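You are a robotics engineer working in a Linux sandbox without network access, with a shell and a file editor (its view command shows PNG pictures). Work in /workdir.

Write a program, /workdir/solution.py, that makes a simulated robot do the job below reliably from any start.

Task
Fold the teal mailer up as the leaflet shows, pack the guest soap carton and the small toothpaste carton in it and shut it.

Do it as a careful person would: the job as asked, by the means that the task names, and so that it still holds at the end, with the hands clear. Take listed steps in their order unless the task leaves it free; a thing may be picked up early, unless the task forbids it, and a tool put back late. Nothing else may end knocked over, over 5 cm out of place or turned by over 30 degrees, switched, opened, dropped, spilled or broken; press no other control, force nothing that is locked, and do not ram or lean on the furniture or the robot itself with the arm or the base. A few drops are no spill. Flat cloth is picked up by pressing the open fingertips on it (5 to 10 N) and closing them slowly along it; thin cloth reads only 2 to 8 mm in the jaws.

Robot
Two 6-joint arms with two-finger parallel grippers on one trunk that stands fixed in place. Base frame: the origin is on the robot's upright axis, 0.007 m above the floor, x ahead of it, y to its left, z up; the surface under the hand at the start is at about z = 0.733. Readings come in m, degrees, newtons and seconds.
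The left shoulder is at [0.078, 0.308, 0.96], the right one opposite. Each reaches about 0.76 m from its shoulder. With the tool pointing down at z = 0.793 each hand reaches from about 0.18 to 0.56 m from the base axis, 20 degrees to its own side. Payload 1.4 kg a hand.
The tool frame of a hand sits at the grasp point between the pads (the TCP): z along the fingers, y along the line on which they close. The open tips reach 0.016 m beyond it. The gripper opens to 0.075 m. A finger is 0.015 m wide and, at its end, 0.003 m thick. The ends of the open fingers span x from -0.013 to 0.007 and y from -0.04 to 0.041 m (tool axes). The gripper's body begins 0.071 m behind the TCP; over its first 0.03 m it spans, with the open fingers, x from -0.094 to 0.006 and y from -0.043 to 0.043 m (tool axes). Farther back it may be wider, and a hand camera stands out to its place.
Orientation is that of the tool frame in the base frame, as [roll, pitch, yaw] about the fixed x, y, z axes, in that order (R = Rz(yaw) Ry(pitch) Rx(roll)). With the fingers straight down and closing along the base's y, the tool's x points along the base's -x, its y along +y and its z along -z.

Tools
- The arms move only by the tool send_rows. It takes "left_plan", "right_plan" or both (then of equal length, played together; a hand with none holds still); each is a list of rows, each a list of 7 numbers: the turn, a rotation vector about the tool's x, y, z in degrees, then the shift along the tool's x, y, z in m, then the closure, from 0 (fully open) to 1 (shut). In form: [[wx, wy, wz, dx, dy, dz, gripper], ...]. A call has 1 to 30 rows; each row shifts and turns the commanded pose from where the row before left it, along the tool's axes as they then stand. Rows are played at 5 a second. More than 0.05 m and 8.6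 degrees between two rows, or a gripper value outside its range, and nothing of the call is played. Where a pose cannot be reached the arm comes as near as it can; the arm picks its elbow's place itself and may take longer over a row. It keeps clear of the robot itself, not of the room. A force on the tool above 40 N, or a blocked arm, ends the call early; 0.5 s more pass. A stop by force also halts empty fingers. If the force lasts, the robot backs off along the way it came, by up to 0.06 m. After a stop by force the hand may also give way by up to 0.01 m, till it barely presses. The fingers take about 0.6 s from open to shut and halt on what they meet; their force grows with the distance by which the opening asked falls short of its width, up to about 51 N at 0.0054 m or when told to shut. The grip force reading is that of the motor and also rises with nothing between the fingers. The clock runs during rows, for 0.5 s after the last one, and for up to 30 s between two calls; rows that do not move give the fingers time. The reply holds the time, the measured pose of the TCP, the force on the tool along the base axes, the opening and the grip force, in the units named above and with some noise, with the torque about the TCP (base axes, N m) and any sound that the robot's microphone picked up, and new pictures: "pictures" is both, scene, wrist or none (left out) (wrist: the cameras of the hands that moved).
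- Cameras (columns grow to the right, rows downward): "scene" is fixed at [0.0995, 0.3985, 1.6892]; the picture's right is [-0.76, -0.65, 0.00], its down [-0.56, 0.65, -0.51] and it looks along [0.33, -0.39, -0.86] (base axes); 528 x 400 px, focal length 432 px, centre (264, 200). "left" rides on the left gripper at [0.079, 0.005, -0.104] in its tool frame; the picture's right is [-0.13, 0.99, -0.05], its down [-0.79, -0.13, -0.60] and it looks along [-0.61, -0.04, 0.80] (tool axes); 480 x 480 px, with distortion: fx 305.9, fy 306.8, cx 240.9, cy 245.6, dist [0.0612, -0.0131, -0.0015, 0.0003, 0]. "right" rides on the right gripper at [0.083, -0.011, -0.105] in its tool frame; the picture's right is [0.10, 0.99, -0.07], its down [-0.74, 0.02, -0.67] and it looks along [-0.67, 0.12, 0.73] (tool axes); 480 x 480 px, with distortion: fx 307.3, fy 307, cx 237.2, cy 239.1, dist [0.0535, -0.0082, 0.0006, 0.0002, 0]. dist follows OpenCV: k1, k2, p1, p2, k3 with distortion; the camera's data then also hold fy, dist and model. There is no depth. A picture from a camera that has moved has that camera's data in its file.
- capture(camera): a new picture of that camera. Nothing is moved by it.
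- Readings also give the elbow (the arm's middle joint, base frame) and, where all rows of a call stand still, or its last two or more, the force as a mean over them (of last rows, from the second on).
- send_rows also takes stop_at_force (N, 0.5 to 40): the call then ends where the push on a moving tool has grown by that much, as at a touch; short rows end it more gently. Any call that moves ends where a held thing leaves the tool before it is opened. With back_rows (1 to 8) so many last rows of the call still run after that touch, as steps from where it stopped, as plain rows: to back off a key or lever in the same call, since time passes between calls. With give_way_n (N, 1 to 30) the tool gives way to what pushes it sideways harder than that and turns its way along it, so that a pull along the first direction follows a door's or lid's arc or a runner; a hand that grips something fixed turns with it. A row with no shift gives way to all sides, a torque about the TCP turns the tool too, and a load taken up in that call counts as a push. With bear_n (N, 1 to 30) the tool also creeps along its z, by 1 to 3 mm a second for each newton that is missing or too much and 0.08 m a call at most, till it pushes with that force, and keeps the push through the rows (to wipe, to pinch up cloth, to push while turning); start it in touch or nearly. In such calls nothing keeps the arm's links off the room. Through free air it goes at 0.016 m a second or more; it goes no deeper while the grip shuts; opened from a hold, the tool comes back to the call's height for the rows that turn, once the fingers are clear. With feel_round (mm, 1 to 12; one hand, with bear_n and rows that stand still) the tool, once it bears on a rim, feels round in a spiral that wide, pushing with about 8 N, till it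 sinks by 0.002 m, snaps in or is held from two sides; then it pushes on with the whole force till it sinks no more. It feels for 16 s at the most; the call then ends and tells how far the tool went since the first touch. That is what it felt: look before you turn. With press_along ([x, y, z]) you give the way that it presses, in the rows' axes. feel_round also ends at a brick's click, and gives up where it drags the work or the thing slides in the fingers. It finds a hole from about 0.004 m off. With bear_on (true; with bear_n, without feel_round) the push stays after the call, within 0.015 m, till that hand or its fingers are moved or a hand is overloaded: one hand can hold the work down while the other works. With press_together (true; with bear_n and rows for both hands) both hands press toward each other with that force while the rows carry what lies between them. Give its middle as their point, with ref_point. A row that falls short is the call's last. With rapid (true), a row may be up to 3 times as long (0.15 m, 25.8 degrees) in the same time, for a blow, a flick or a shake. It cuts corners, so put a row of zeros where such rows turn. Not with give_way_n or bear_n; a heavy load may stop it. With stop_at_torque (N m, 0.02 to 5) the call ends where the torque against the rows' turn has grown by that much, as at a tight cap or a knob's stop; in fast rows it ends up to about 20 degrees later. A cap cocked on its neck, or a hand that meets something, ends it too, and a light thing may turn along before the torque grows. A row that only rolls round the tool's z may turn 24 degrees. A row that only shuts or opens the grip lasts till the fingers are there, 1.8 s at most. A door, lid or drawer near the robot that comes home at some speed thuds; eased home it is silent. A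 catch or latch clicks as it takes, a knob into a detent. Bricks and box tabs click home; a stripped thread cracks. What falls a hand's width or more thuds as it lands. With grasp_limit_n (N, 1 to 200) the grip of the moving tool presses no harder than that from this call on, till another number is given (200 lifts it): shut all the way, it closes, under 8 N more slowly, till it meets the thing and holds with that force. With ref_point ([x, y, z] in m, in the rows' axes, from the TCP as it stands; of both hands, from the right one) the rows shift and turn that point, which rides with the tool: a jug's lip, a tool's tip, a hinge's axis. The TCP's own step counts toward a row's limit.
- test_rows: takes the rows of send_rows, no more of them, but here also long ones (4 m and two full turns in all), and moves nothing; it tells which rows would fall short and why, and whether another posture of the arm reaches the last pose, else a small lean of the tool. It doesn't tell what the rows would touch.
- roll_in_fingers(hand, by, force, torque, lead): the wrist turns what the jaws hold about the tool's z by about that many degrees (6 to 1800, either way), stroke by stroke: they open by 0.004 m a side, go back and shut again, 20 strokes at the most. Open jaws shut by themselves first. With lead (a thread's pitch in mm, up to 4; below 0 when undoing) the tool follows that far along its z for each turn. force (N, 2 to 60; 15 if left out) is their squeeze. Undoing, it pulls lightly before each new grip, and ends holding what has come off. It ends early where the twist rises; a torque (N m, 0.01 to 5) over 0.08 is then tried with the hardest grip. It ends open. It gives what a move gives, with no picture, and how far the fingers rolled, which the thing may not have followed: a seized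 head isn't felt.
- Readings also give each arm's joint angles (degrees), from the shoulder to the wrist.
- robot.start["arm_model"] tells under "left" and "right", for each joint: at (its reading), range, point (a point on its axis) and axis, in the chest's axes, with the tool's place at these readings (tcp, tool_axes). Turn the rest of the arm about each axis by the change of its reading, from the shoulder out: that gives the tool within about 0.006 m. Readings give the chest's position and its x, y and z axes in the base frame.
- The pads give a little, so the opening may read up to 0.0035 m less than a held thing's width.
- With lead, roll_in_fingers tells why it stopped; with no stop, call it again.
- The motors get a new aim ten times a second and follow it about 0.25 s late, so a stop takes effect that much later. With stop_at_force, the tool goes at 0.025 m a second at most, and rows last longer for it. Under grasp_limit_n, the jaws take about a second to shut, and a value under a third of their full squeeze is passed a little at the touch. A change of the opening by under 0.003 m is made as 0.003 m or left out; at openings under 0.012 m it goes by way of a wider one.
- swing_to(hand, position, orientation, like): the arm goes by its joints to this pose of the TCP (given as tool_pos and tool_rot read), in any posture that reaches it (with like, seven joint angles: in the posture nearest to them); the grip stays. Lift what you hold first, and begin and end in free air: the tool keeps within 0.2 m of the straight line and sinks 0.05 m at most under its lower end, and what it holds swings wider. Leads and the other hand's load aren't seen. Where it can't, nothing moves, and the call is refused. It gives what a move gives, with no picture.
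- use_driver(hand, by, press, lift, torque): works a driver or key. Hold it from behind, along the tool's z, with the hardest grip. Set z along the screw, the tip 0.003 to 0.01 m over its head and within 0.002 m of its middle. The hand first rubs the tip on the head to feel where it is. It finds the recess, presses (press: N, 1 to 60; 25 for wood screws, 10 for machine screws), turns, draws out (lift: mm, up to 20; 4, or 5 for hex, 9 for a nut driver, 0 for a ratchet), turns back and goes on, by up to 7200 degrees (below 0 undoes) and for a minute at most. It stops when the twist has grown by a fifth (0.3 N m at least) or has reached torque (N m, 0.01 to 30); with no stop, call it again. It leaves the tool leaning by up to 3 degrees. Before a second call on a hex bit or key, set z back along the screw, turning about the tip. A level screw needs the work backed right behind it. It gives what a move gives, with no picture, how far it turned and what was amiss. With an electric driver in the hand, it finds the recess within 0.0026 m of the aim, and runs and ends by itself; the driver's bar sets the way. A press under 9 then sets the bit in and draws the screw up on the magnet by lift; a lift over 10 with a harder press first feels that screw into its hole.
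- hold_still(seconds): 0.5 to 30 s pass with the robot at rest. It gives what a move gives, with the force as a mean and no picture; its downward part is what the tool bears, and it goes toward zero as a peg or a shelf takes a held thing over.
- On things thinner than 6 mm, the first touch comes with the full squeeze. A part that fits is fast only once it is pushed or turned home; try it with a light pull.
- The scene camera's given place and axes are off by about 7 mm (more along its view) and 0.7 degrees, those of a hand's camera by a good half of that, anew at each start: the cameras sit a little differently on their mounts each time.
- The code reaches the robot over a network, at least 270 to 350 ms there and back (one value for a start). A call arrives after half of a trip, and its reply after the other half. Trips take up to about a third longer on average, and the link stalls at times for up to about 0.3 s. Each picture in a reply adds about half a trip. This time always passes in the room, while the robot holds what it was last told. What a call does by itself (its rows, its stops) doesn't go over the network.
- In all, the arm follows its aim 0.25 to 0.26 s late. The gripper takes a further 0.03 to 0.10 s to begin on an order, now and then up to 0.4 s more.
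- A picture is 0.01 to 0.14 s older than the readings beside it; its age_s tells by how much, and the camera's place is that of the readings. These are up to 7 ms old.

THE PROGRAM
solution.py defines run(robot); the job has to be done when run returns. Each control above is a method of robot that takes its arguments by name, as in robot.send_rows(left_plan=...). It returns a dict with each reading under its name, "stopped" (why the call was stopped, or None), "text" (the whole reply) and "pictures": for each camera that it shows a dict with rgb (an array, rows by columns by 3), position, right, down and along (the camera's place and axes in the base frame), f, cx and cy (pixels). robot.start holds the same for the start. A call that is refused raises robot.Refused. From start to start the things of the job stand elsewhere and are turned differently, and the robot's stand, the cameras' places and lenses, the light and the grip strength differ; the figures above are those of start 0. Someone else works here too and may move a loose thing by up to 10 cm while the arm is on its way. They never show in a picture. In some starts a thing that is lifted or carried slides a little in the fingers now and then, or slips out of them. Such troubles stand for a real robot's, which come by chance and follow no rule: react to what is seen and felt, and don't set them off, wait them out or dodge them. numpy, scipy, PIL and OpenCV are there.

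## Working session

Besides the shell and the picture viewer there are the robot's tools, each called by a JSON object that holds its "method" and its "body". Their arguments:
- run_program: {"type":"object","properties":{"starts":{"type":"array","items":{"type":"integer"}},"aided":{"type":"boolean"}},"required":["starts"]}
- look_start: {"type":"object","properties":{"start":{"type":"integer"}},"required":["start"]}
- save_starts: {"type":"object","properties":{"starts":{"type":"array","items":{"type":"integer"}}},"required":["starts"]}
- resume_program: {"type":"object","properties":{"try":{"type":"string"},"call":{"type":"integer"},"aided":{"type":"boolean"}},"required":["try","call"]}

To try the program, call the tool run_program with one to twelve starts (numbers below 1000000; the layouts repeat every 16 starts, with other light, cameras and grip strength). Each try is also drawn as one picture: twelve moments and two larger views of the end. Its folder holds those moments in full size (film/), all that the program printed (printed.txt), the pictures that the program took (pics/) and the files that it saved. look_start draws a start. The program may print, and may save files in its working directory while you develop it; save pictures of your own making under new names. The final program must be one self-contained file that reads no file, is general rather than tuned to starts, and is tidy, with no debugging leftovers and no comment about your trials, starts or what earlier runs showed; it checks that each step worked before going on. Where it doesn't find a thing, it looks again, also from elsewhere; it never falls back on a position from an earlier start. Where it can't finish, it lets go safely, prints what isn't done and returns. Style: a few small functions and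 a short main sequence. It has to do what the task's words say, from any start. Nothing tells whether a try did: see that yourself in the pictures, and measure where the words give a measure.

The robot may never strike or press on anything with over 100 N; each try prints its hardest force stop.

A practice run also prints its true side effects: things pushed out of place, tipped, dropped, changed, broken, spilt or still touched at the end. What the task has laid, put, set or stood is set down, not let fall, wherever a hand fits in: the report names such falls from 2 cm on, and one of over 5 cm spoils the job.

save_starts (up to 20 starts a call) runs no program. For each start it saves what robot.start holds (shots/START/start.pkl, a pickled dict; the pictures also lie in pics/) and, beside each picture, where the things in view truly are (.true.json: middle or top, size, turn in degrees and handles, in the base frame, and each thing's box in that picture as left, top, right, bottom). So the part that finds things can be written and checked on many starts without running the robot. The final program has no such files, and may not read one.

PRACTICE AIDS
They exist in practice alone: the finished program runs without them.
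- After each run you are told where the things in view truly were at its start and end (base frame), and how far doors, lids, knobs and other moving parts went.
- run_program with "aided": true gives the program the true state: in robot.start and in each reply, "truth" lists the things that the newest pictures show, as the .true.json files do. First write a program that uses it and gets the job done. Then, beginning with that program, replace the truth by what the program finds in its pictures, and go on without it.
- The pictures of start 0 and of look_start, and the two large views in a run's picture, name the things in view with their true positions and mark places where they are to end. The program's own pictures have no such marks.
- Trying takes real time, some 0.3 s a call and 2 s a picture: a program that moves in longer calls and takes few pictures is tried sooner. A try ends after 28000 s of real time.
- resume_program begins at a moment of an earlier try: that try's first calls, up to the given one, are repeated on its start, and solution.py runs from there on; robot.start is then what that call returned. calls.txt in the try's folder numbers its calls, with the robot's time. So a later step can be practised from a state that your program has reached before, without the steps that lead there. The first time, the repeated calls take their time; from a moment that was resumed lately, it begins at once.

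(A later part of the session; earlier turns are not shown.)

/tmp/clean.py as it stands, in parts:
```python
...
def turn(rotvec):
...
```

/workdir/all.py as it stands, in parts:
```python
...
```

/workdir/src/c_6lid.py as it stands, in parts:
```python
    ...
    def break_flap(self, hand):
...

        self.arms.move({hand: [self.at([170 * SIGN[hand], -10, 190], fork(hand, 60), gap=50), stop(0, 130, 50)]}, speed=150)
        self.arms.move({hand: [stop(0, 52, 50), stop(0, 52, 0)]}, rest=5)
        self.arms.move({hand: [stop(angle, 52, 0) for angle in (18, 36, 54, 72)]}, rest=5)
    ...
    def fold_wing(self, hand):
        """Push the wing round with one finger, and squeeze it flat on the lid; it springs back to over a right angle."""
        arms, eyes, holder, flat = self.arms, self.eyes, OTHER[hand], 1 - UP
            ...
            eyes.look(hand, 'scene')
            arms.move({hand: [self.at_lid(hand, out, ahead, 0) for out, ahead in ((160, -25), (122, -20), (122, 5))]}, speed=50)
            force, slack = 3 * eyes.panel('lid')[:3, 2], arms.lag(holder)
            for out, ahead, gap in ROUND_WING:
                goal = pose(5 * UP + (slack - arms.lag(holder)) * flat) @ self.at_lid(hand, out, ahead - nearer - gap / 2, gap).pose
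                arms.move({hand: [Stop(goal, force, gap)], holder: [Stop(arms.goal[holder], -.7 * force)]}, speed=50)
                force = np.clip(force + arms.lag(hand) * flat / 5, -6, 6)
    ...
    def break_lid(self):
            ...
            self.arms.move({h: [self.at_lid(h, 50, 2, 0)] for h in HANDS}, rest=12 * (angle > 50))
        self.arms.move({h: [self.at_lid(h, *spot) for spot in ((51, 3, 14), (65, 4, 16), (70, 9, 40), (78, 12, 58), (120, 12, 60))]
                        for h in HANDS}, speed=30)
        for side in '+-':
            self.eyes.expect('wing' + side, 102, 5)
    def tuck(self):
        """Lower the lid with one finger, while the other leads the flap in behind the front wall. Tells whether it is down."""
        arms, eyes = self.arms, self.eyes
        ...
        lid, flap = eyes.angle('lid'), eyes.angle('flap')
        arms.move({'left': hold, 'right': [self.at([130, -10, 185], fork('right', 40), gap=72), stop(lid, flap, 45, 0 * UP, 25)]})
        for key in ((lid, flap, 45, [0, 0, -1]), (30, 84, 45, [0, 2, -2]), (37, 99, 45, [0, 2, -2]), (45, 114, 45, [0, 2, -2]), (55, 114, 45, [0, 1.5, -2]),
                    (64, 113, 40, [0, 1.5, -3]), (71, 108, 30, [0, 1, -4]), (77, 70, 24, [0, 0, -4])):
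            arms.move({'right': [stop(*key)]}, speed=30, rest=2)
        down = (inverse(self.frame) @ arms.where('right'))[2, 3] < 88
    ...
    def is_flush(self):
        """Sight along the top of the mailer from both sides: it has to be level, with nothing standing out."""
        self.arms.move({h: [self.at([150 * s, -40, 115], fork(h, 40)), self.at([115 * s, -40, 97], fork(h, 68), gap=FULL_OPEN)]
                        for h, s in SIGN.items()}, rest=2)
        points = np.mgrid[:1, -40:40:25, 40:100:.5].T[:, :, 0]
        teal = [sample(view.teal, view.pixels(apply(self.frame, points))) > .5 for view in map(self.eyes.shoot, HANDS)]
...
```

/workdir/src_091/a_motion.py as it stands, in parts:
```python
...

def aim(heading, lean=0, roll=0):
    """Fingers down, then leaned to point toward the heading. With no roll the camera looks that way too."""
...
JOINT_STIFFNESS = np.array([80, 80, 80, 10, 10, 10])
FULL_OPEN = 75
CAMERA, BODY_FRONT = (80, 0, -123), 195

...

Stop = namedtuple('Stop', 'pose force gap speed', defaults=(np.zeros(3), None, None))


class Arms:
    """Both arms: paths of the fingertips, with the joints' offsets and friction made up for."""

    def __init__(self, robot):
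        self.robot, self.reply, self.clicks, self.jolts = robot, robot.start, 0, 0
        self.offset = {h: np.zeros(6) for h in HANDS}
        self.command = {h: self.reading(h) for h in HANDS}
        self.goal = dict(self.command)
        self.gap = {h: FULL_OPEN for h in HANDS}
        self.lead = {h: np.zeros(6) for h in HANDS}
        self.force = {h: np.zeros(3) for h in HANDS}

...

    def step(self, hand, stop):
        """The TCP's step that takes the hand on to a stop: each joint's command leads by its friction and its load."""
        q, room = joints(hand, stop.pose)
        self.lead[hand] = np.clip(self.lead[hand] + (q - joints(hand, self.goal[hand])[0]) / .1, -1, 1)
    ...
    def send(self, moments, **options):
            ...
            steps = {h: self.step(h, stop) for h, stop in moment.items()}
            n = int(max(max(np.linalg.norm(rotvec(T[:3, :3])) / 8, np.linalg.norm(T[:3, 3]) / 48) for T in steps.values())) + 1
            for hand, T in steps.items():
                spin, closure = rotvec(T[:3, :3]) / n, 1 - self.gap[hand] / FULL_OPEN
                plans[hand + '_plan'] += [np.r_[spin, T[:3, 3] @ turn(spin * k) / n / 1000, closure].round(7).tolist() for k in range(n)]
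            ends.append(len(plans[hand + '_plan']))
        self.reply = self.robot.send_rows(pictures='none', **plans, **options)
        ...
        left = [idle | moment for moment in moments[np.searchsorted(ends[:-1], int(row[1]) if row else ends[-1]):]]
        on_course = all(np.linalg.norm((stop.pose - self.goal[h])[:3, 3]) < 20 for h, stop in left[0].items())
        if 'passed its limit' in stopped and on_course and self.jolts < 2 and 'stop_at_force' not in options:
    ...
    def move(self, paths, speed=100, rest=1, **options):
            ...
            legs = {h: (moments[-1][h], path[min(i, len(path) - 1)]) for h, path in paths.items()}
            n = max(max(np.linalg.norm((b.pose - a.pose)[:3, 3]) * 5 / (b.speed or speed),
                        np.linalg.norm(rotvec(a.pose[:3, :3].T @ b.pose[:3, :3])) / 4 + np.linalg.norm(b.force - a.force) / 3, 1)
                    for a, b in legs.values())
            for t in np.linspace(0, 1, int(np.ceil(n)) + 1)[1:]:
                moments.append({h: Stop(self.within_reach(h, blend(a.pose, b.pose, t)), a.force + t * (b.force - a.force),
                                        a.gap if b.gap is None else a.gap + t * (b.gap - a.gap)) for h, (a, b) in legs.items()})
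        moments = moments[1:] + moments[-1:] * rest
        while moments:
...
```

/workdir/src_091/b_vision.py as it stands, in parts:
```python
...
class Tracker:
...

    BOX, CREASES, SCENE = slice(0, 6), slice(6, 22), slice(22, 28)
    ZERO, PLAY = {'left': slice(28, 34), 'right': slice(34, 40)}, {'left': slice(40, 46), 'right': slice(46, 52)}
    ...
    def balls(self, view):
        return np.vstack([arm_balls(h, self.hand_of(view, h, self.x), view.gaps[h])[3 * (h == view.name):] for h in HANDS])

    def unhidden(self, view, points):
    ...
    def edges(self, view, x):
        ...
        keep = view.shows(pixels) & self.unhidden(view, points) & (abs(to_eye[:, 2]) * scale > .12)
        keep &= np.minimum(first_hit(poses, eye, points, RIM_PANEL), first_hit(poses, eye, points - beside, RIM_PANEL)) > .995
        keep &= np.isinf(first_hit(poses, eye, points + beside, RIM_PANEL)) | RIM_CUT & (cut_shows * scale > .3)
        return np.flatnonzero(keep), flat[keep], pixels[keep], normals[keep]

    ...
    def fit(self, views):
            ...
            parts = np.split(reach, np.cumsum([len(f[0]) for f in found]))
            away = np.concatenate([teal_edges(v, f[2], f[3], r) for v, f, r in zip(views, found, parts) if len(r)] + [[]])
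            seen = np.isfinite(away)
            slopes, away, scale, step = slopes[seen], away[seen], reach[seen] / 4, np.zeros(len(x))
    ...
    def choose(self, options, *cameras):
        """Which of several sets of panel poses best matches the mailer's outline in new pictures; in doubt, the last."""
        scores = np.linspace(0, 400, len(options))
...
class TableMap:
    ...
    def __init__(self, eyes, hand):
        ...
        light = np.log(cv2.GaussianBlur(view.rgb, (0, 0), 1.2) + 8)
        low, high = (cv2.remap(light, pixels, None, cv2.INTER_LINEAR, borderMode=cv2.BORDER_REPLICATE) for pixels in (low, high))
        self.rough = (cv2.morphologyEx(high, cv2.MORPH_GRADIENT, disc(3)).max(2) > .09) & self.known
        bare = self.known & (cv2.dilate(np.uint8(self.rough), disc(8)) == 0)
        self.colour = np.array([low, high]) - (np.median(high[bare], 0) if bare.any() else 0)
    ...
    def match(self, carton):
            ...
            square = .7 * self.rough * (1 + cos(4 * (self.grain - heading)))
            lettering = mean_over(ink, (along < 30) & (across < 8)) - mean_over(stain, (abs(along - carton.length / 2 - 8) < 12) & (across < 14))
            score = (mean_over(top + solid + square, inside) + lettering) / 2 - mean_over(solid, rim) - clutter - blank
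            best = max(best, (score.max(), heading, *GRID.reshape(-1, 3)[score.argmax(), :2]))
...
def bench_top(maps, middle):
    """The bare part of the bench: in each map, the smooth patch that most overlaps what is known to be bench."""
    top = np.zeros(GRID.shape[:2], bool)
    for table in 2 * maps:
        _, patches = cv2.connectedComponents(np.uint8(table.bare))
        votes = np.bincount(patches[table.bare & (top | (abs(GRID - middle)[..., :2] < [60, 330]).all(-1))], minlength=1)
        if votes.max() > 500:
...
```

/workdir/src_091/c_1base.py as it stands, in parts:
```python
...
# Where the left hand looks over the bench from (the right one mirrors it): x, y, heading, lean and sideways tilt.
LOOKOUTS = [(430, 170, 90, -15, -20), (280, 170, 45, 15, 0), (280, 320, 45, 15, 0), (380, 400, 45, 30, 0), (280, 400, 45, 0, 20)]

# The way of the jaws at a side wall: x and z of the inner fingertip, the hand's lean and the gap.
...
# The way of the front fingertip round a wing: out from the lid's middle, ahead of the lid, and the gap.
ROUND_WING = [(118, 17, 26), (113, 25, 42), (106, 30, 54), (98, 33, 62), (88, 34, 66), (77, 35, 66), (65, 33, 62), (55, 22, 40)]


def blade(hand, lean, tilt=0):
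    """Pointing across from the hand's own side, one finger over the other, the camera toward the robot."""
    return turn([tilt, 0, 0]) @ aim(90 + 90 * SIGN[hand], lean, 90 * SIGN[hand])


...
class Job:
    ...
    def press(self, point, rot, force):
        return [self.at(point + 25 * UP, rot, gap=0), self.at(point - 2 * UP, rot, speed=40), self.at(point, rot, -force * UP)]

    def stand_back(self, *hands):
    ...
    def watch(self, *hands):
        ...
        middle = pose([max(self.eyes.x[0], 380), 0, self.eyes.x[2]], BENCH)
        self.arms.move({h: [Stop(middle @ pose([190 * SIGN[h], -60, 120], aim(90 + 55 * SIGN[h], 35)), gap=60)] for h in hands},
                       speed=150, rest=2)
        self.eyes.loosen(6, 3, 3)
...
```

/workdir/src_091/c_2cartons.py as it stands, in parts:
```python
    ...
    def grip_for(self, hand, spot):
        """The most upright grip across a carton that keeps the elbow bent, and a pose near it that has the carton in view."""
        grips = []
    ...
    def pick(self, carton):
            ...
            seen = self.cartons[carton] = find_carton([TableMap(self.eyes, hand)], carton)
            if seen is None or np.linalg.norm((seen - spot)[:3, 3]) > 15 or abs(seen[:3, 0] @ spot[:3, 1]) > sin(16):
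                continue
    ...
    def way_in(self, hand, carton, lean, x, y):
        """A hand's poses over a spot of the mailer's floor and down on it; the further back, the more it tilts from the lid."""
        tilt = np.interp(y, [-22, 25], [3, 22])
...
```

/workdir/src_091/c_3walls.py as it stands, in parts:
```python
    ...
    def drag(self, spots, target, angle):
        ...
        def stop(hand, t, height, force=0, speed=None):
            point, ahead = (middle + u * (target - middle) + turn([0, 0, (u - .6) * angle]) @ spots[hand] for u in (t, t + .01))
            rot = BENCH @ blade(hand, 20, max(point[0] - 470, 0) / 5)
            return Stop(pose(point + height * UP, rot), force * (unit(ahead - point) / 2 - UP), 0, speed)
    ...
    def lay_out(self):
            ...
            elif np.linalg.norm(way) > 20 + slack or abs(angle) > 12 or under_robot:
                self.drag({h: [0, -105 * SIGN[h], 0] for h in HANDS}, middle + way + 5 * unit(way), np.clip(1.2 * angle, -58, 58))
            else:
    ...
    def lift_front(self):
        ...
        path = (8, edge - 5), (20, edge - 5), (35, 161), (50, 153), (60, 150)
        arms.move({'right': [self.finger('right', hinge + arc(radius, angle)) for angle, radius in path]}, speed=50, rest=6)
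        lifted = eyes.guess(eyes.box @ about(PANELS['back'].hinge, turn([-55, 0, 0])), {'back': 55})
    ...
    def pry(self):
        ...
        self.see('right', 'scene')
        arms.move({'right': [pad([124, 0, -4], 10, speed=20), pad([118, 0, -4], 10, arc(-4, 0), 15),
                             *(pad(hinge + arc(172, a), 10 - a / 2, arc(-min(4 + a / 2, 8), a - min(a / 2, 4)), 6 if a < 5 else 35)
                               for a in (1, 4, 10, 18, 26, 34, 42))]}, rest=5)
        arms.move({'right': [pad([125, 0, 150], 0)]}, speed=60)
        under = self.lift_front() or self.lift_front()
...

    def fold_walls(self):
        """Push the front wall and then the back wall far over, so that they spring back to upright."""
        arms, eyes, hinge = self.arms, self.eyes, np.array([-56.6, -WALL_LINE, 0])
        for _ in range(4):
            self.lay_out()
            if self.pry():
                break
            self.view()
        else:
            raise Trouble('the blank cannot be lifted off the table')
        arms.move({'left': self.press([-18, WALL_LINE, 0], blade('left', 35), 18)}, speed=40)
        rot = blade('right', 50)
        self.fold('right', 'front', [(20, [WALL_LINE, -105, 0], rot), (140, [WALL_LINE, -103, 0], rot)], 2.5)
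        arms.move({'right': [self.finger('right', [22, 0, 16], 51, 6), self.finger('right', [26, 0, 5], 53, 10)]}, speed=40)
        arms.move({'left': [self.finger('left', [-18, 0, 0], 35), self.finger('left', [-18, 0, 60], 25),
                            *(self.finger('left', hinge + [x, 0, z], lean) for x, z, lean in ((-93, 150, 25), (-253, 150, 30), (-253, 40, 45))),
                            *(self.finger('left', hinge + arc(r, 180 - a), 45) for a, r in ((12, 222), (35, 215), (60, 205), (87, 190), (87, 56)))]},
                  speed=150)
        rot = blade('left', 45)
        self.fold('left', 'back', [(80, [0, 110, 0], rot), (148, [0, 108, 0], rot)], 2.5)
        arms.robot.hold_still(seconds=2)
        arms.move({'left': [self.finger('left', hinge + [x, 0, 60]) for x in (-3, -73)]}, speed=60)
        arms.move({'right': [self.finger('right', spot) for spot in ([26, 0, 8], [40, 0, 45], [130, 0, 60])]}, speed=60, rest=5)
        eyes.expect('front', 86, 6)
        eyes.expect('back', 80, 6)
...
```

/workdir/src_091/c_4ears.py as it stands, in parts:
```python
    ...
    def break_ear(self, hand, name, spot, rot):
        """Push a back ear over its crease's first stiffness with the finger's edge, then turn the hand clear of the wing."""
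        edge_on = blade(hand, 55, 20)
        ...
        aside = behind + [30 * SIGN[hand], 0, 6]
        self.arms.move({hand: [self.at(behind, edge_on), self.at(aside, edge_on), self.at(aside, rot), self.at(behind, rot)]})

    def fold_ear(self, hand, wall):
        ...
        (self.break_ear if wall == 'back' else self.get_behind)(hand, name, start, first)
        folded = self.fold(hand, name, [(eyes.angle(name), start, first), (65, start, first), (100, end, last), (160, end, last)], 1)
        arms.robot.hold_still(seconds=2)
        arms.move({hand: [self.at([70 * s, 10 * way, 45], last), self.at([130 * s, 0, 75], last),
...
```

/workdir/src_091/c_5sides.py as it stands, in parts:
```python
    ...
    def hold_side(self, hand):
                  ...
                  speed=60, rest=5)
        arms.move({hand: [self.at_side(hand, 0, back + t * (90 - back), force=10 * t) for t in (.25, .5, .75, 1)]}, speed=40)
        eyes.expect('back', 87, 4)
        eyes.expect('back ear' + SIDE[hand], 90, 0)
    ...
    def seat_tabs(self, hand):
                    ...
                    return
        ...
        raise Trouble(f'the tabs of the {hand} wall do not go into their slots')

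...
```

```bash
cd /workdir && rm -rf src_092 && cp -r src src_092 && cat > tidy1.py <<'EOF'
from sub import sub
A,B,C1,C2,C3,C4,C5,C6='a_motion','b_vision','1base','2cartons','3walls','4ears','5sides','6lid'
sub(A,'''def aim(heading''','''def apart(A, B):
    """The distance and the angle between two poses."""
    return np.linalg.norm((B - A)[:3, 3]), np.linalg.norm(rotvec(A[:3, :3].T @ B[:3, :3]))


def aim(heading''')
sub(A,"q, room = joints(hand, stop.pose)","q = joints(hand, stop.pose)[0]")
sub(A,'''            n = int(max(max(np.linalg.norm(rotvec(T[:3, :3])) / 8, np.linalg.norm(T[:3, 3]) / 48) for T in steps.values())) + 1
            for hand, T in steps.items():
                spin, closure = rotvec(T[:3, :3]) / n, 1 - self.gap[hand] / FULL_OPEN
                plans[hand + '_plan'] += [np.r_[spin, T[:3, 3] @ turn(spin * k) / n / 1000, closure].round(7).tolist() for k in range(n)]
''','''            n = int(np.max([np.divide(apart(np.eye(4), T), LONGEST_ROW) for T in steps.values()])) + 1
            for hand, T in steps.items():
                plans[hand + '_plan'] += rows(T, n, self.gap[hand])
''')
sub(A,"FULL_OPEN = 75\n","FULL_OPEN, LONGEST_ROW = 75, (48, 8)\n")
sub(A,'''defaults=(np.zeros(3), None, None))
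''','''defaults=(np.zeros(3), None, None))


def duration(a, b, speed):
    """How many rows it takes from one stop to another."""
    distance, angle = apart(a.pose, b.pose)
    return int(np.ceil(max(distance * 5 / (b.speed or speed), angle / 4 + np.linalg.norm(b.force - a.force) / 3, 1)))


def rows(step, n, gap):
    """A step of the TCP as so many rows."""
    spin, closure = rotvec(step[:3, :3]) / n, 1 - gap / FULL_OPEN
    return [np.r_[spin, step[:3, 3] @ turn(spin * k) / n / 1000, closure].round(7).tolist() for k in range(n)]
''')
sub(A,'''            n = max(max(np.linalg.norm((b.pose - a.pose)[:3, 3]) * 5 / (b.speed or speed),
                        np.linalg.norm(rotvec(a.pose[:3, :3].T @ b.pose[:3, :3])) / 4 + np.linalg.norm(b.force - a.force) / 3, 1)
                    for a, b in legs.values())
            for t in np.linspace(0, 1, int(np.ceil(n)) + 1)[1:]:
                moments.append({h: Stop(self.within_reach(h, blend(a.pose, b.pose, t)), a.force + t * (b.force - a.force),
                                        a.gap if b.gap is None else a.gap + t * (b.gap - a.gap)) for h, (a, b) in legs.items()})
''','''            n = max(duration(a, b, speed) for a, b in legs.values())
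            for t in np.linspace(0, 1, n + 1)[1:]:
                moments.append({h: self.between(h, a, b, t) for h, (a, b) in legs.items()})
''')
sub(A,'''    def step(self, hand, stop):''','''    def between(self, hand, a, b, t):
        gap = a.gap if b.gap is None else a.gap + t * (b.gap - a.gap)
        return Stop(self.within_reach(hand, blend(a.pose, b.pose, t)), a.force + t * (b.force - a.force), gap)

    def step(self, hand, stop):''')
sub(A,"all(np.linalg.norm((stop.pose - self.goal[h])[:3, 3]) < 20 for","all(apart(self.goal[h], stop.pose)[0] < 20 for")

sub(B,"BOX, CREASES, SCENE = slice(0, 6), slice(6, 22), slice(22, 28)","CREASES, SCENE = slice(6, 22), slice(22, 28)")
sub(B,'''        return np.vstack([arm_balls(h, self.hand_of(view, h, self.x), view.gaps[h])[3 * (h == view.name):] for h in HANDS])
''','''        """The balls that cover both arms, but for those round the view's own camera."""
        balls = {h: arm_balls(h, self.hand_of(view, h, self.x), view.gaps[h]) for h in HANDS}
        return np.vstack([balls[h][3 * (h == view.name):] for h in HANDS])
''')
sub(B,'''        keep &= np.minimum(first_hit(poses, eye, points, RIM_PANEL), first_hit(poses, eye, points - beside, RIM_PANEL)) > .995
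        keep &= np.isinf(first_hit(poses, eye, points + beside, RIM_PANEL)) | RIM_CUT & (cut_shows * scale > .3)
''','''        within, on, beyond = (first_hit(poses, eye, points + side * beside, RIM_PANEL) for side in (-1, 0, 1))
        keep &= (np.minimum(within, on) > .995) & (np.isinf(beyond) | RIM_CUT & (cut_shows * scale > .3))
''')
sub(B,'''            away = np.concatenate([teal_edges(v, f[2], f[3], r) for v, f, r in zip(views, found, parts) if len(r)] + [[]])
''','''            away = np.hstack([teal_edges(v, *f[2:], r) for v, f, r in zip(views, found, parts) if len(r)] + [[]])
''')
sub(B,'''"""Which of several sets of panel poses best matches the mailer's outline in new pictures; in doubt, the last."""''',
      '''"""Which set of panel poses best matches the mailer's outline in new pictures; in doubt, the last."""''')
sub(B,'''        low, high = (cv2.remap(light, pixels, None, cv2.INTER_LINEAR, borderMode=cv2.BORDER_REPLICATE) for pixels in (low, high))
''','''        low, high = (cv2.remap(light, pixels, None, cv2.INTER_LINEAR, borderMode=cv2.BORDER_REPLICATE)
                     for pixels in (low, high))
''')
sub(B,'''            lettering = mean_over(ink, (along < 30) & (across < 8)) - mean_over(stain, (abs(along - carton.length / 2 - 8) < 12) & (across < 14))
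''','''            middle, ends = (along < 30) & (across < 8), (abs(along - carton.length / 2 - 8) < 12) & (across < 14)
            lettering = mean_over(ink, middle) - mean_over(stain, ends)
''')
sub(B,'''    top = np.zeros(GRID.shape[:2], bool)
''','''    top, under_mailer = np.zeros(GRID.shape[:2], bool), (abs(GRID - middle)[..., :2] < [60, 330]).all(-1)
''')
sub(B,"(top | (abs(GRID - middle)[..., :2] < [60, 330]).all(-1))]","(top | under_mailer)]")

sub(C1,"(280, 320, 45, 15, 0), (380, 400, 45, 30, 0)","(280, 320, 45, 15, 0),\n            (380, 400, 45, 30, 0)")
sub(C1,'''(98, 33, 62), (88, 34, 66), (77, 35, 66), (65, 33, 62), (55, 22, 40)]
''','''(98, 33, 62),
              (88, 34, 66), (77, 35, 66), (65, 33, 62), (55, 22, 40)]

# The way of the flap in behind the front wall: the lid's angle, the flap's, the finger's place on it, and the push.
TUCK_IN = [(30, 84, 45, [0, 2, -2]), (37, 99, 45, [0, 2, -2]), (45, 114, 45, [0, 2, -2]), (55, 114, 45, [0, 1.5, -2]),
           (64, 113, 40, [0, 1.5, -3]), (71, 108, 30, [0, 1, -4]), (77, 70, 24, [0, 0, -4])]
''')
sub(C1,"self.at(point - 2 * UP, rot, speed=40), self.at(point","self.at(point - 2 * UP, rot, speed=40),\n                self.at(point")
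sub(C1,'''        self.arms.move({h: [Stop(middle @ pose([190 * SIGN[h], -60, 120], aim(90 + 55 * SIGN[h], 35)), gap=60)] for h in hands},
                       speed=150, rest=2)''','''        self.arms.move({h: [Stop(middle @ pose([190 * SIGN[h], -60, 120], aim(90 + 55 * SIGN[h], 35)), gap=60)]
                        for h in hands}, speed=150, rest=2)''')

sub(C2,'''"""The most upright grip across a carton that keeps the elbow bent, and a pose near it that has the carton in view."""''',
       '''"""The most upright grip across a carton that keeps the elbow bent, and a pose near it to look from."""''')
sub(C2,'''"""A hand's poses over a spot of the mailer's floor and down on it; the further back, the more it tilts from the lid."""''',
       '''"""A hand's poses over a spot of the mailer's floor and down on it, tilted clear of the lid."""''')
sub(C2,"np.linalg.norm((seen - spot)[:3, 3]) > 15","apart(spot, seen)[0] > 15")

sub(C3,'''@ spots[hand] for u in (t, t + .01))''','''@ spots[hand]
                            for u in (t, t + .01))''')
sub(C3,'''                self.drag({h: [0, -105 * SIGN[h], 0] for h in HANDS}, middle''','''                spots = {h: [0, -105 * SIGN[h], 0] for h in HANDS}
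                self.drag(spots, middle''')
sub(C3,"hinge + arc(radius, angle)) for angle, radius in path]}","hinge + arc(r, a)) for a, r in path]}")
sub(C3,'''        arms.move({'right': [pad([124, 0, -4], 10, speed=20), pad([118, 0, -4], 10, arc(-4, 0), 15),
                             *(pad(hinge + arc(172, a), 10 - a / 2, arc(-min(4 + a / 2, 8), a - min(a / 2, 4)), 6 if a < 5 else 35)
                               for a in (1, 4, 10, 18, 26, 34, 42))]}, rest=5)
''','''        lift = [pad(hinge + arc(172, a), 10 - a / 2, arc(-min(4 + a / 2, 8), a - min(a / 2, 4)), 6 if a < 5 else 35)
                for a in (1, 4, 10, 18, 26, 34, 42)]
        arms.move({'right': [pad([124, 0, -4], 10, speed=20), pad([118, 0, -4], 10, arc(-4, 0), 15), *lift]}, rest=5)
''')
sub(C3,'''    def fold_walls(self):
        """Push the front wall and then the back wall far over, so that they spring back to upright."""
        arms, eyes, hinge = self.arms, self.eyes, np.array([-56.6, -WALL_LINE, 0])
        for _ in range(4):
            self.lay_out()
            if self.pry():
                break
            self.view()
        else:
            raise Trouble('the blank cannot be lifted off the table')
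        arms.move({'left': self.press([-18, WALL_LINE, 0], blade('left', 35), 18)}, speed=40)
        rot = blade('right', 50)
        self.fold('right', 'front', [(20, [WALL_LINE, -105, 0], rot), (140, [WALL_LINE, -103, 0], rot)], 2.5)
        arms.move({'right': [self.finger('right', [22, 0, 16], 51, 6), self.finger('right', [26, 0, 5], 53, 10)]}, speed=40)
        arms.move({'left': [self.finger('left', [-18, 0, 0], 35), self.finger('left', [-18, 0, 60], 25),
                            *(self.finger('left', hinge + [x, 0, z], lean) for x, z, lean in ((-93, 150, 25), (-253, 150, 30), (-253, 40, 45))),
                            *(self.finger('left', hinge + arc(r, 180 - a), 45) for a, r in ((12, 222), (35, 215), (60, 205), (87, 190), (87, 56)))]},
                  speed=150)
        rot = blade('left', 45)
        self.fold('left', 'back', [(80, [0, 110, 0], rot), (148, [0, 108, 0], rot)], 2.5)
        arms.robot.hold_still(seconds=2)
        arms.move({'left': [self.finger('left', hinge + [x, 0, 60]) for x in (-3, -73)]}, speed=60)
        arms.move({'right': [self.finger('right', spot) for spot in ([26, 0, 8], [40, 0, 45], [130, 0, 60])]}, speed=60, rest=5)
''','''    def fold_front(self):
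        """While the left hand holds the floor down, push the front wall over and hold it down in turn."""
        arms, rot = self.arms, blade('right', 50)
        arms.move({'left': self.press([-18, WALL_LINE, 0], blade('left', 35), 18)}, speed=40)
        self.fold('right', 'front', [(20, [WALL_LINE, -105, 0], rot), (140, [WALL_LINE, -103, 0], rot)], 2.5)
        down = [self.finger('right', [22, 0, 16], 51, 6), self.finger('right', [26, 0, 5], 53, 10)]
        arms.move({'right': down}, speed=40)

    def fold_back(self):
        """Reach round the lid with the left hand, stand it up, and push the back wall over."""
        arms, hinge, rot = self.arms, np.array([-56.6, -WALL_LINE, 0]), blade('left', 45)
        path = [([-18, 0, 0], 35), ([-18, 0, 60], 25)]
        path += [(hinge + [x, 0, z], lean) for x, z, lean in ((-93, 150, 25), (-253, 150, 30), (-253, 40, 45))]
        path += [(hinge + arc(r, 180 - a), 45) for a, r in ((12, 222), (35, 215), (60, 205), (87, 190), (87, 56))]
        arms.move({'left': [self.finger('left', spot, lean) for spot, lean in path]}, speed=150)
        self.fold('left', 'back', [(80, [0, 110, 0], rot), (148, [0, 108, 0], rot)], 2.5)
        arms.robot.hold_still(seconds=2)
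        arms.move({'left': [self.finger('left', hinge + [x, 0, 60]) for x in (-3, -73)]}, speed=60)

    def fold_walls(self):
        """Push the front wall and then the back wall far over, so that they spring back to upright."""
        arms, eyes = self.arms, self.eyes
        for _ in range(4):
            self.lay_out()
            if self.pry():
                break
            self.view()
        else:
            raise Trouble('the blank cannot be lifted off the table')
        self.fold_front()
        self.fold_back()
        away = [self.finger('right', spot) for spot in ([26, 0, 8], [40, 0, 45], [130, 0, 60])]
        arms.move({'right': away}, speed=60, rest=5)
''')

sub(C4,'''"""Push a back ear over its crease's first stiffness with the finger's edge, then turn the hand clear of the wing."""''',
       '''"""Push a back ear over its crease's first stiffness with the finger's edge, then turn clear of the wing."""''')
sub(C4,'''        self.arms.move({hand: [self.at(behind, edge_on), self.at(aside, edge_on), self.at(aside, rot), self.at(behind, rot)]})
''','''        path = (behind, edge_on), (aside, edge_on), (aside, rot), (behind, rot)
        self.arms.move({hand: [self.at(*key) for key in path]})
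''')
sub(C4,'''        folded = self.fold(hand, name, [(eyes.angle(name), start, first), (65, start, first), (100, end, last), (160, end, last)], 1)
''','''        keys = [(eyes.angle(name), start, first), (65, start, first), (100, end, last), (160, end, last)]
        folded = self.fold(hand, name, keys, 1)
''')
sub(C5,'''        arms.move({hand: [self.at_side(hand, 0, back + t * (90 - back), force=10 * t) for t in (.25, .5, .75, 1)]}, speed=40)
''','''        upright = [self.at_side(hand, 0, back + t * (90 - back), force=10 * t) for t in (.25, .5, .75, 1)]
        arms.move({hand: upright}, speed=40)
''')
sub(C5,'''            arms.move({hand: [self.at_roll(hand, 88, 16, 0, 0), self.at_roll(hand, 78, 20, 0, 18)]}, rest=3, grasp_limit_n=200)
''','''            ease_off = [self.at_roll(hand, 88, 16, 0, 0), self.at_roll(hand, 78, 20, 0, 18)]
            arms.move({hand: ease_off}, rest=3, grasp_limit_n=200)
''')
sub(C6,'''        self.arms.move({hand: [self.at([170 * SIGN[hand], -10, 190], fork(hand, 60), gap=50), stop(0, 130, 50)]}, speed=150)
''','''        beside = self.at([170 * SIGN[hand], -10, 190], fork(hand, 60), gap=50)
        self.arms.move({hand: [beside, stop(0, 130, 50)]}, speed=150)
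''')
sub(C6,'''"""Push the wing round with one finger, and squeeze it flat on the lid; it springs back to over a right angle."""''',
       '''"""Push the wing round with one finger, and squeeze it flat on the lid; it springs back to a right angle."""''')
sub(C6,'''            arms.move({hand: [self.at_lid(hand, out, ahead, 0) for out, ahead in ((160, -25), (122, -20), (122, 5))]}, speed=50)
''','''            arms.move({hand: [self.at_lid(hand, *spot, 0) for spot in ((160, -25), (122, -20), (122, 5))]}, speed=50)
''')
sub(C6,'''                goal = pose(5 * UP + (slack - arms.lag(holder)) * flat) @ self.at_lid(hand, out, ahead - nearer - gap / 2, gap).pose
''','''                shift = pose(5 * UP + (slack - arms.lag(holder)) * flat)
                goal = shift @ self.at_lid(hand, out, ahead - nearer - gap / 2, gap).pose
''')
sub(C6,'''        self.arms.move({h: [self.at_lid(h, *spot) for spot in ((51, 3, 14), (65, 4, 16), (70, 9, 40), (78, 12, 58), (120, 12, 60))]
                        for h in HANDS}, speed=30)
''','''        path = (51, 3, 14), (65, 4, 16), (70, 9, 40), (78, 12, 58), (120, 12, 60)
        self.arms.move({h: [self.at_lid(h, *spot) for spot in path] for h in HANDS}, speed=30)
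''')
sub(C6,'''"""Lower the lid with one finger, while the other leads the flap in behind the front wall. Tells whether it is down."""''',
       '''"""Lower the lid with one finger, while the other leads the flap in. Tells whether the lid is down."""''')
sub(C6,'''        arms.move({'left': hold, 'right': [self.at([130, -10, 185], fork('right', 40), gap=72), stop(lid, flap, 45, 0 * UP, 25)]})
        for key in ((lid, flap, 45, [0, 0, -1]), (30, 84, 45, [0, 2, -2]), (37, 99, 45, [0, 2, -2]), (45, 114, 45, [0, 2, -2]), (55, 114, 45, [0, 1.5, -2]),
                    (64, 113, 40, [0, 1.5, -3]), (71, 108, 30, [0, 1, -4]), (77, 70, 24, [0, 0, -4])):
''','''        beside = self.at([130, -10, 185], fork('right', 40), gap=72)
        arms.move({'left': hold, 'right': [beside, stop(lid, flap, 45, 0 * UP, 25)]})
        for key in (lid, flap, 45, [0, 0, -1]), *TUCK_IN:
''')
sub(C6,'''        self.arms.move({h: [self.at([150 * s, -40, 115], fork(h, 40)), self.at([115 * s, -40, 97], fork(h, 68), gap=FULL_OPEN)]
                        for h, s in SIGN.items()}, rest=2)
''','''        self.arms.move({h: [self.at([150 * s, -40, 115], fork(h, 40)),
                            self.at([115 * s, -40, 97], fork(h, 68), gap=FULL_OPEN)] for h, s in SIGN.items()}, rest=2)
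''')
EOF
python3 tidy1.py && ./mk.sh all.py && python3 rowhash.py 12 3; grep -n '.\{121,\}' src/[a-c]_*.py
```

```text
12 301 62d1cf8965ba1535c14a8ea0ce035d61
3 312 9b7e21b368c5eba3c09c4462fcb3fb03
```

```bash
cd /workdir && cat src/[a-c]_*.py > solution.py && python3 -c "import solution" && grep -n "truth\|open(\|pickle\|print(" solution.py; wc solution.py
```

```text
1464:            print(f'Stopped, as {trouble}. Not done:', '; '.join(name for name, _ in STEPS[done:]))
1469:    print('The mailer is folded, packed and shut.')
 1469  9192 74308 solution.py
```

{"method": "run_program", "body": {"starts": [1000,1001,1002,1003,1004,1005,1006,1007,1008,1009,1010,1011], "aided": false}}

```text
start 1000: the program ran to its end; ended at 1000 s after 464 calls; force stops 1, the hardest at 40 N; side effects: none; picture: runs/092_start1000/film.png
truly, at the start (base frame, m): teal mailer middle [0.43, 0.011, 0.748], turned -99.0 degrees; guest soap carton middle [0.453, 0.277, 0.756], turned 74.0 degrees; teal mailer inside top [0.434, 0.01, 0.75], turned -99.0 degrees; small toothpaste carton middle [0.395, -0.333, 0.756], turned -123.0 degrees; teal mailer right inner wall middle [0.399, -0.181, 0.748], turned to 0.0 degrees (shut 90.0, open 0.0); teal mailer left inner wall middle [0.46, 0.202, 0.748], turned to 0.0 degrees (shut 90.0, open 0.0); teal mailer left front ear middle [0.362, 0.138, 0.748], turned to -0.0 degrees (shut 90.0, open 0.0); teal mailer right wall top middle [0.404, -0.147, 0.748], turned to 0.0 degrees (shut 90.0, open 0.0); teal mailer left wall top middle [0.455, 0.168, 0.748], turned to 0.0 degrees (shut 90.0, open 0.0); teal mailer left outer wall middle [0.449, 0.134, 0.748], turned to -0.0 degrees (shut 90.0, open 0.0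); teal mailer right front ear middle [0.326, -0.089, 0.748], turned to -0.0 degrees (shut 90.0, open 0.0); teal mailer right outer wall middle [0.41, -0.113, 0.748], turned to -0.0 degrees (shut 90.0, open 0.0)
truly, at the end (base frame, m): teal mailer middle [0.415, 0.008, 0.748], turned -90.0 degrees; teal mailer left wall top middle [0.415, 0.098, 0.812], turned to 84.8 degrees (shut 90.0, open 0.0); teal mailer right wall top middle [0.416, -0.083, 0.812], turned to 82.7 degrees (shut 90.0, open 0.0); teal mailer left outer wall middle [0.415, 0.101, 0.78], turned to 89.6 degrees (shut 90.0, open 0.0); teal mailer right outer wall middle [0.416, -0.086, 0.78], turned to 89.6 degrees (shut 90.0, open 0.0); teal mailer right inner wall middle [0.416, -0.079, 0.781], turned to 96.6 degrees (shut 90.0, open 0.0); teal mailer lid middle [0.416, 0.008, 0.809], turned to 91.3 degrees (shut 90.0, open 0.0)
truly, parts that move: teal mailer right inner wall turns from 90 (shut) to 0 (open) degrees: 0 at the start, 0 to 107.5 on the way, 96.6 at the end; teal mailer left inner wall turns from 90 (shut) to 0 (open) degrees: 0 at the start, 0 to 106.3 on the way, 94.5 at the end; teal mailer left front ear turns from 90 (shut) to 0 (open) degrees: -0 at the start, -27.1 to 163.8 on the way, 89.5 at the end; teal mailer right wall top turns from 90 (shut) to 0 (open) degrees: 0 at the start, 0 to 99.1 on the way, 82.7 at the end; teal mailer left wall top turns from 90 (shut) to 0 (open) degrees: 0 at the start, 0 to 98.2 on the way, 84.8 at the end; teal mailer left outer wall turns from 90 (shut) to 0 (open) degrees: -0 at the start, -0 to 90.4 on the way, 89.6 at the end; teal mailer right front ear turns from 90 (shut) to 0 (open) degrees: -0 at the start, -27.1 to 161.2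 on the way, 89.5 at the end; teal mailer right outer wall turns from 90 (shut) to 0 (open) degrees: -0 at the start, -0 to 90.4 on the way, 89.6 at the end
The mailer is folded, packed and shut.

start 1001: the program ran to its end; ended at 903 s after 435 calls; force stops 0; side effects: none; picture: runs/092_start1001/film.png
truly, at the start (base frame, m): teal mailer middle [0.424, -0.105, 0.736], turned -57.0 degrees; guest soap carton middle [0.49, 0.276, 0.745], turned -65.0 degrees; teal mailer inside top [0.428, -0.103, 0.738], turned -57.0 degrees; small toothpaste carton middle [0.415, -0.422, 0.746], turned -22.0 degrees; teal mailer front wall middle [0.351, -0.153, 0.736], turned to 0.0 degrees (shut 90.0, open 0.0); teal mailer left front ear middle [0.289, -0.056, 0.736], turned to -0.0 degrees (shut 90.0, open 0.0); teal mailer right front ear middle [0.415, -0.248, 0.736], turned to -0.0 degrees (shut 90.0, open 0.0); teal mailer left outer wall middle [0.356, 0.0, 0.736], turned to -0.0 degrees (shut 90.0, open 0.0); teal mailer right outer wall middle [0.493, -0.21, 0.736], turned to -0.0 degrees (shut 90.0, open 0.0); teal mailer left wall top middle [0.337, 0.029, 0.736], turned to 0.0 degrees (shut 90.0, open 0.0); teal mailer right wall top middle [0.512, -0.239, 0.736], turned to 0.0 degrees (shut 90.0, open 0.0); teal mailer left inner wall middle [0.318, 0.058, 0.736], turned to 0.0 degrees (shut 90.0, open 0.0); teal mailer back wall middle [0.498, -0.057, 0.736], turned to -0.0 degrees (shut 90.0, open 0.0); teal mailer right inner wall middle [0.53, -0.267, 0.736], turned to 0.0 degrees (shut 90.0, open 0.0); teal mailer left back ear middle [0.434, 0.039, 0.736], turned to 0.0 degrees (shut 90.0, open 0.0); teal mailer right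 back ear middle [0.56, -0.154, 0.736], turned to 0.0 degrees (shut 90.0, open 0.0)
truly, at the end (base frame, m): teal mailer middle [0.423, 0.001, 0.736], turned -93.0 degrees; teal mailer right wall top middle [0.419, -0.089, 0.8], turned to 83.1 degrees (shut 90.0, open 0.0); teal mailer left wall top middle [0.427, 0.091, 0.8], turned to 86.4 degrees (shut 90.0, open 0.0); teal mailer right outer wall middle [0.419, -0.092, 0.768], turned to 89.6 degrees (shut 90.0, open 0.0); teal mailer left outer wall middle [0.428, 0.095, 0.768], turned to 89.6 degrees (shut 90.0, open 0.0); teal mailer right lid wing middle [0.421, -0.075, 0.775], turned to 103.2 degrees (shut 90.0, open 0.0); teal mailer front wall middle [0.366, 0.004, 0.768], turned to 89.3 degrees (shut 90.0, open 0.0); teal mailer lid middle [0.424, 0.001, 0.797], turned to 91.3 degrees (shut 90.0, open 0.0)
truly, parts that move: teal mailer front wall turns from 90 (shut) to 0 (open) degrees: 0 at the start, 0 to 147 on the way, 89.3 at the end; teal mailer left front ear turns from 90 (shut) to 0 (open) degrees: -0 at the start, -25 to 164.3 on the way, 89.5 at the end; teal mailer right front ear turns from 90 (shut) to 0 (open) degrees: -0 at the start, -25 to 162.9 on the way, 89.5 at the end; teal mailer left outer wall turns from 90 (shut) to 0 (open) degrees: -0 at the start, -0 to 90.4 on the way, 89.6 at the end; teal mailer right outer wall turns from 90 (shut) to 0 (open) degrees: -0 at the start, -0 to 90.4 on the way, 89.6 at the end; teal mailer left wall top turns from 90 (shut) to 0 (open) degrees: 0 at the start, 0 to 99.2 on the way, 86.4 at the end; teal mailer right wall top turns from 90 (shut) to 0 (open) degrees: 0 at the start, 0 to 99 on the way, 83.1 at the end; teal mailer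 left inner wall turns from 90 (shut) to 0 (open) degrees: 0 at the start, 0 to 106 on the way, 92.9 at the end
The mailer is folded, packed and shut.

start 1002: the program ran to its end; ended at 948 s after 438 calls; force stops 0; side effects: none; picture: runs/092_start1002/film.png
truly, at the start (base frame, m): teal mailer middle [0.388, -0.058, 0.732], turned -64.0 degrees; guest soap carton middle [0.424, 0.211, 0.74], turned 70.0 degrees; teal mailer inside top [0.392, -0.057, 0.733], turned -64.0 degrees; small toothpaste carton middle [0.383, -0.399, 0.741], turned -125.0 degrees; teal mailer left front ear middle [0.26, 0.007, 0.732], turned to -0.0 degrees (shut 90.0, open 0.0); teal mailer left outer wall middle [0.333, 0.054, 0.732], turned to -0.0 degrees (shut 90.0, open 0.0); teal mailer left wall top middle [0.318, 0.085, 0.732], turned to 0.0 degrees (shut 90.0, open 0.0); teal mailer left inner wall middle [0.303, 0.116, 0.732], turned to 0.0 degrees (shut 90.0, open 0.0); teal mailer front wall middle [0.309, -0.097, 0.732], turned to 0.0 degrees (shut 90.0, open 0.0); teal mailer left back ear middle [0.416, 0.083, 0.732], turned to 0.0 degrees (shut 90.0, open 0.0); teal mailer right front ear middle [0.361, -0.2, 0.732], turned to -0.0 degrees (shut 90.0, open 0.0); teal mailer back wall middle [0.467, -0.02, 0.732], turned to -0.0 degrees (shut 90.0, open 0.0); teal mailer left lid wing middle [0.499, 0.113, 0.732], turned to 0.0 degrees (shut 90.0, open 0.0); teal mailer right outer wall middle [0.443, -0.171, 0.732], turned to -0.0 degrees (shut 90.0, open 0.0); teal mailer right wall top middle [0.458, -0.202, 0.732], turned to 0.0 degrees (shut 90.0, open 0.0); teal mailer right inner wall middle [0.473, -0.233, 0.732], turned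 to 0.0 degrees (shut 90.0, open 0.0)
truly, at the end (base frame, m): teal mailer middle [0.417, 0.002, 0.732], turned -88.0 degrees; teal mailer left wall top middle [0.415, 0.093, 0.795], turned to 87.2 degrees (shut 90.0, open 0.0); teal mailer right wall top middle [0.42, -0.088, 0.795], turned to 83.1 degrees (shut 90.0, open 0.0); teal mailer left outer wall middle [0.415, 0.096, 0.763], turned to 89.6 degrees (shut 90.0, open 0.0); teal mailer right outer wall middle [0.42, -0.091, 0.763], turned to 89.6 degrees (shut 90.0, open 0.0); teal mailer lid middle [0.418, 0.002, 0.792], turned to 91.3 degrees (shut 90.0, open 0.0)
truly, parts that move: teal mailer left front ear turns from 90 (shut) to 0 (open) degrees: -0 at the start, -20.7 to 164.1 on the way, 89.5 at the end; teal mailer left outer wall turns from 90 (shut) to 0 (open) degrees: -0 at the start, -0 to 90.4 on the way, 89.6 at the end; teal mailer left wall top turns from 90 (shut) to 0 (open) degrees: 0 at the start, 0 to 98.6 on the way, 87.2 at the end; teal mailer left inner wall turns from 90 (shut) to 0 (open) degrees: 0 at the start, 0 to 108.9 on the way, 92.1 at the end; teal mailer front wall turns from 90 (shut) to 0 (open) degrees: 0 at the start, 0 to 145.4 on the way, 89.3 at the end; teal mailer left back ear turns from 90 (shut) to 0 (open) degrees: 0 at the start, -17.4 to 154.1 on the way, 89.5 at the end; teal mailer right front ear turns from 90 (shut) to 0 (open) degrees: -0 at the start, -20.7 to 163.3 on the way, 89.5 at the end; teal mailer back wall turns from 90 (shut) to 0 (open) degrees: -0 at the start, -0.1 to 144 on the way, 91.1 at the end
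The mailer is folded, packed and shut.

start 1003: the program ran to its end; ended at 998 s after 460 calls; force stops 0; side effects: none; picture: runs/092_start1003/film.png
truly, at the start (base frame, m): teal mailer middle [0.284, -0.149, 0.748], turned -91.0 degrees; guest soap carton middle [0.355, 0.168, 0.756], turned -138.0 degrees; teal mailer inside top [0.288, -0.149, 0.75], turned -91.0 degrees; small toothpaste carton middle [0.239, -0.553, 0.756], turned 106.0 degrees; teal mailer left inner wall middle [0.288, 0.045, 0.748], turned to 0.0 degrees (shut 90.0, open 0.0); teal mailer right inner wall middle [0.28, -0.343, 0.748], turned to 0.0 degrees (shut 90.0, open 0.0); teal mailer left wall top middle [0.288, 0.011, 0.748], turned to 0.0 degrees (shut 90.0, open 0.0); teal mailer right wall top middle [0.281, -0.309, 0.748], turned to 0.0 degrees (shut 90.0, open 0.0); teal mailer left outer wall middle [0.287, -0.024, 0.748], turned to -0.0 degrees (shut 90.0, open 0.0); teal mailer right front ear middle [0.195, -0.262, 0.748], turned to -0.0 degrees (shut 90.0, open 0.0); teal mailer right outer wall middle [0.282, -0.274, 0.748], turned to -0.0 degrees (shut 90.0, open 0.0); teal mailer left back ear middle [0.373, -0.036, 0.748], turned to 0.0 degrees (shut 90.0, open 0.0); teal mailer left front ear middle [0.2, -0.032, 0.748], turned to -0.0 degrees (shut 90.0, open 0.0)
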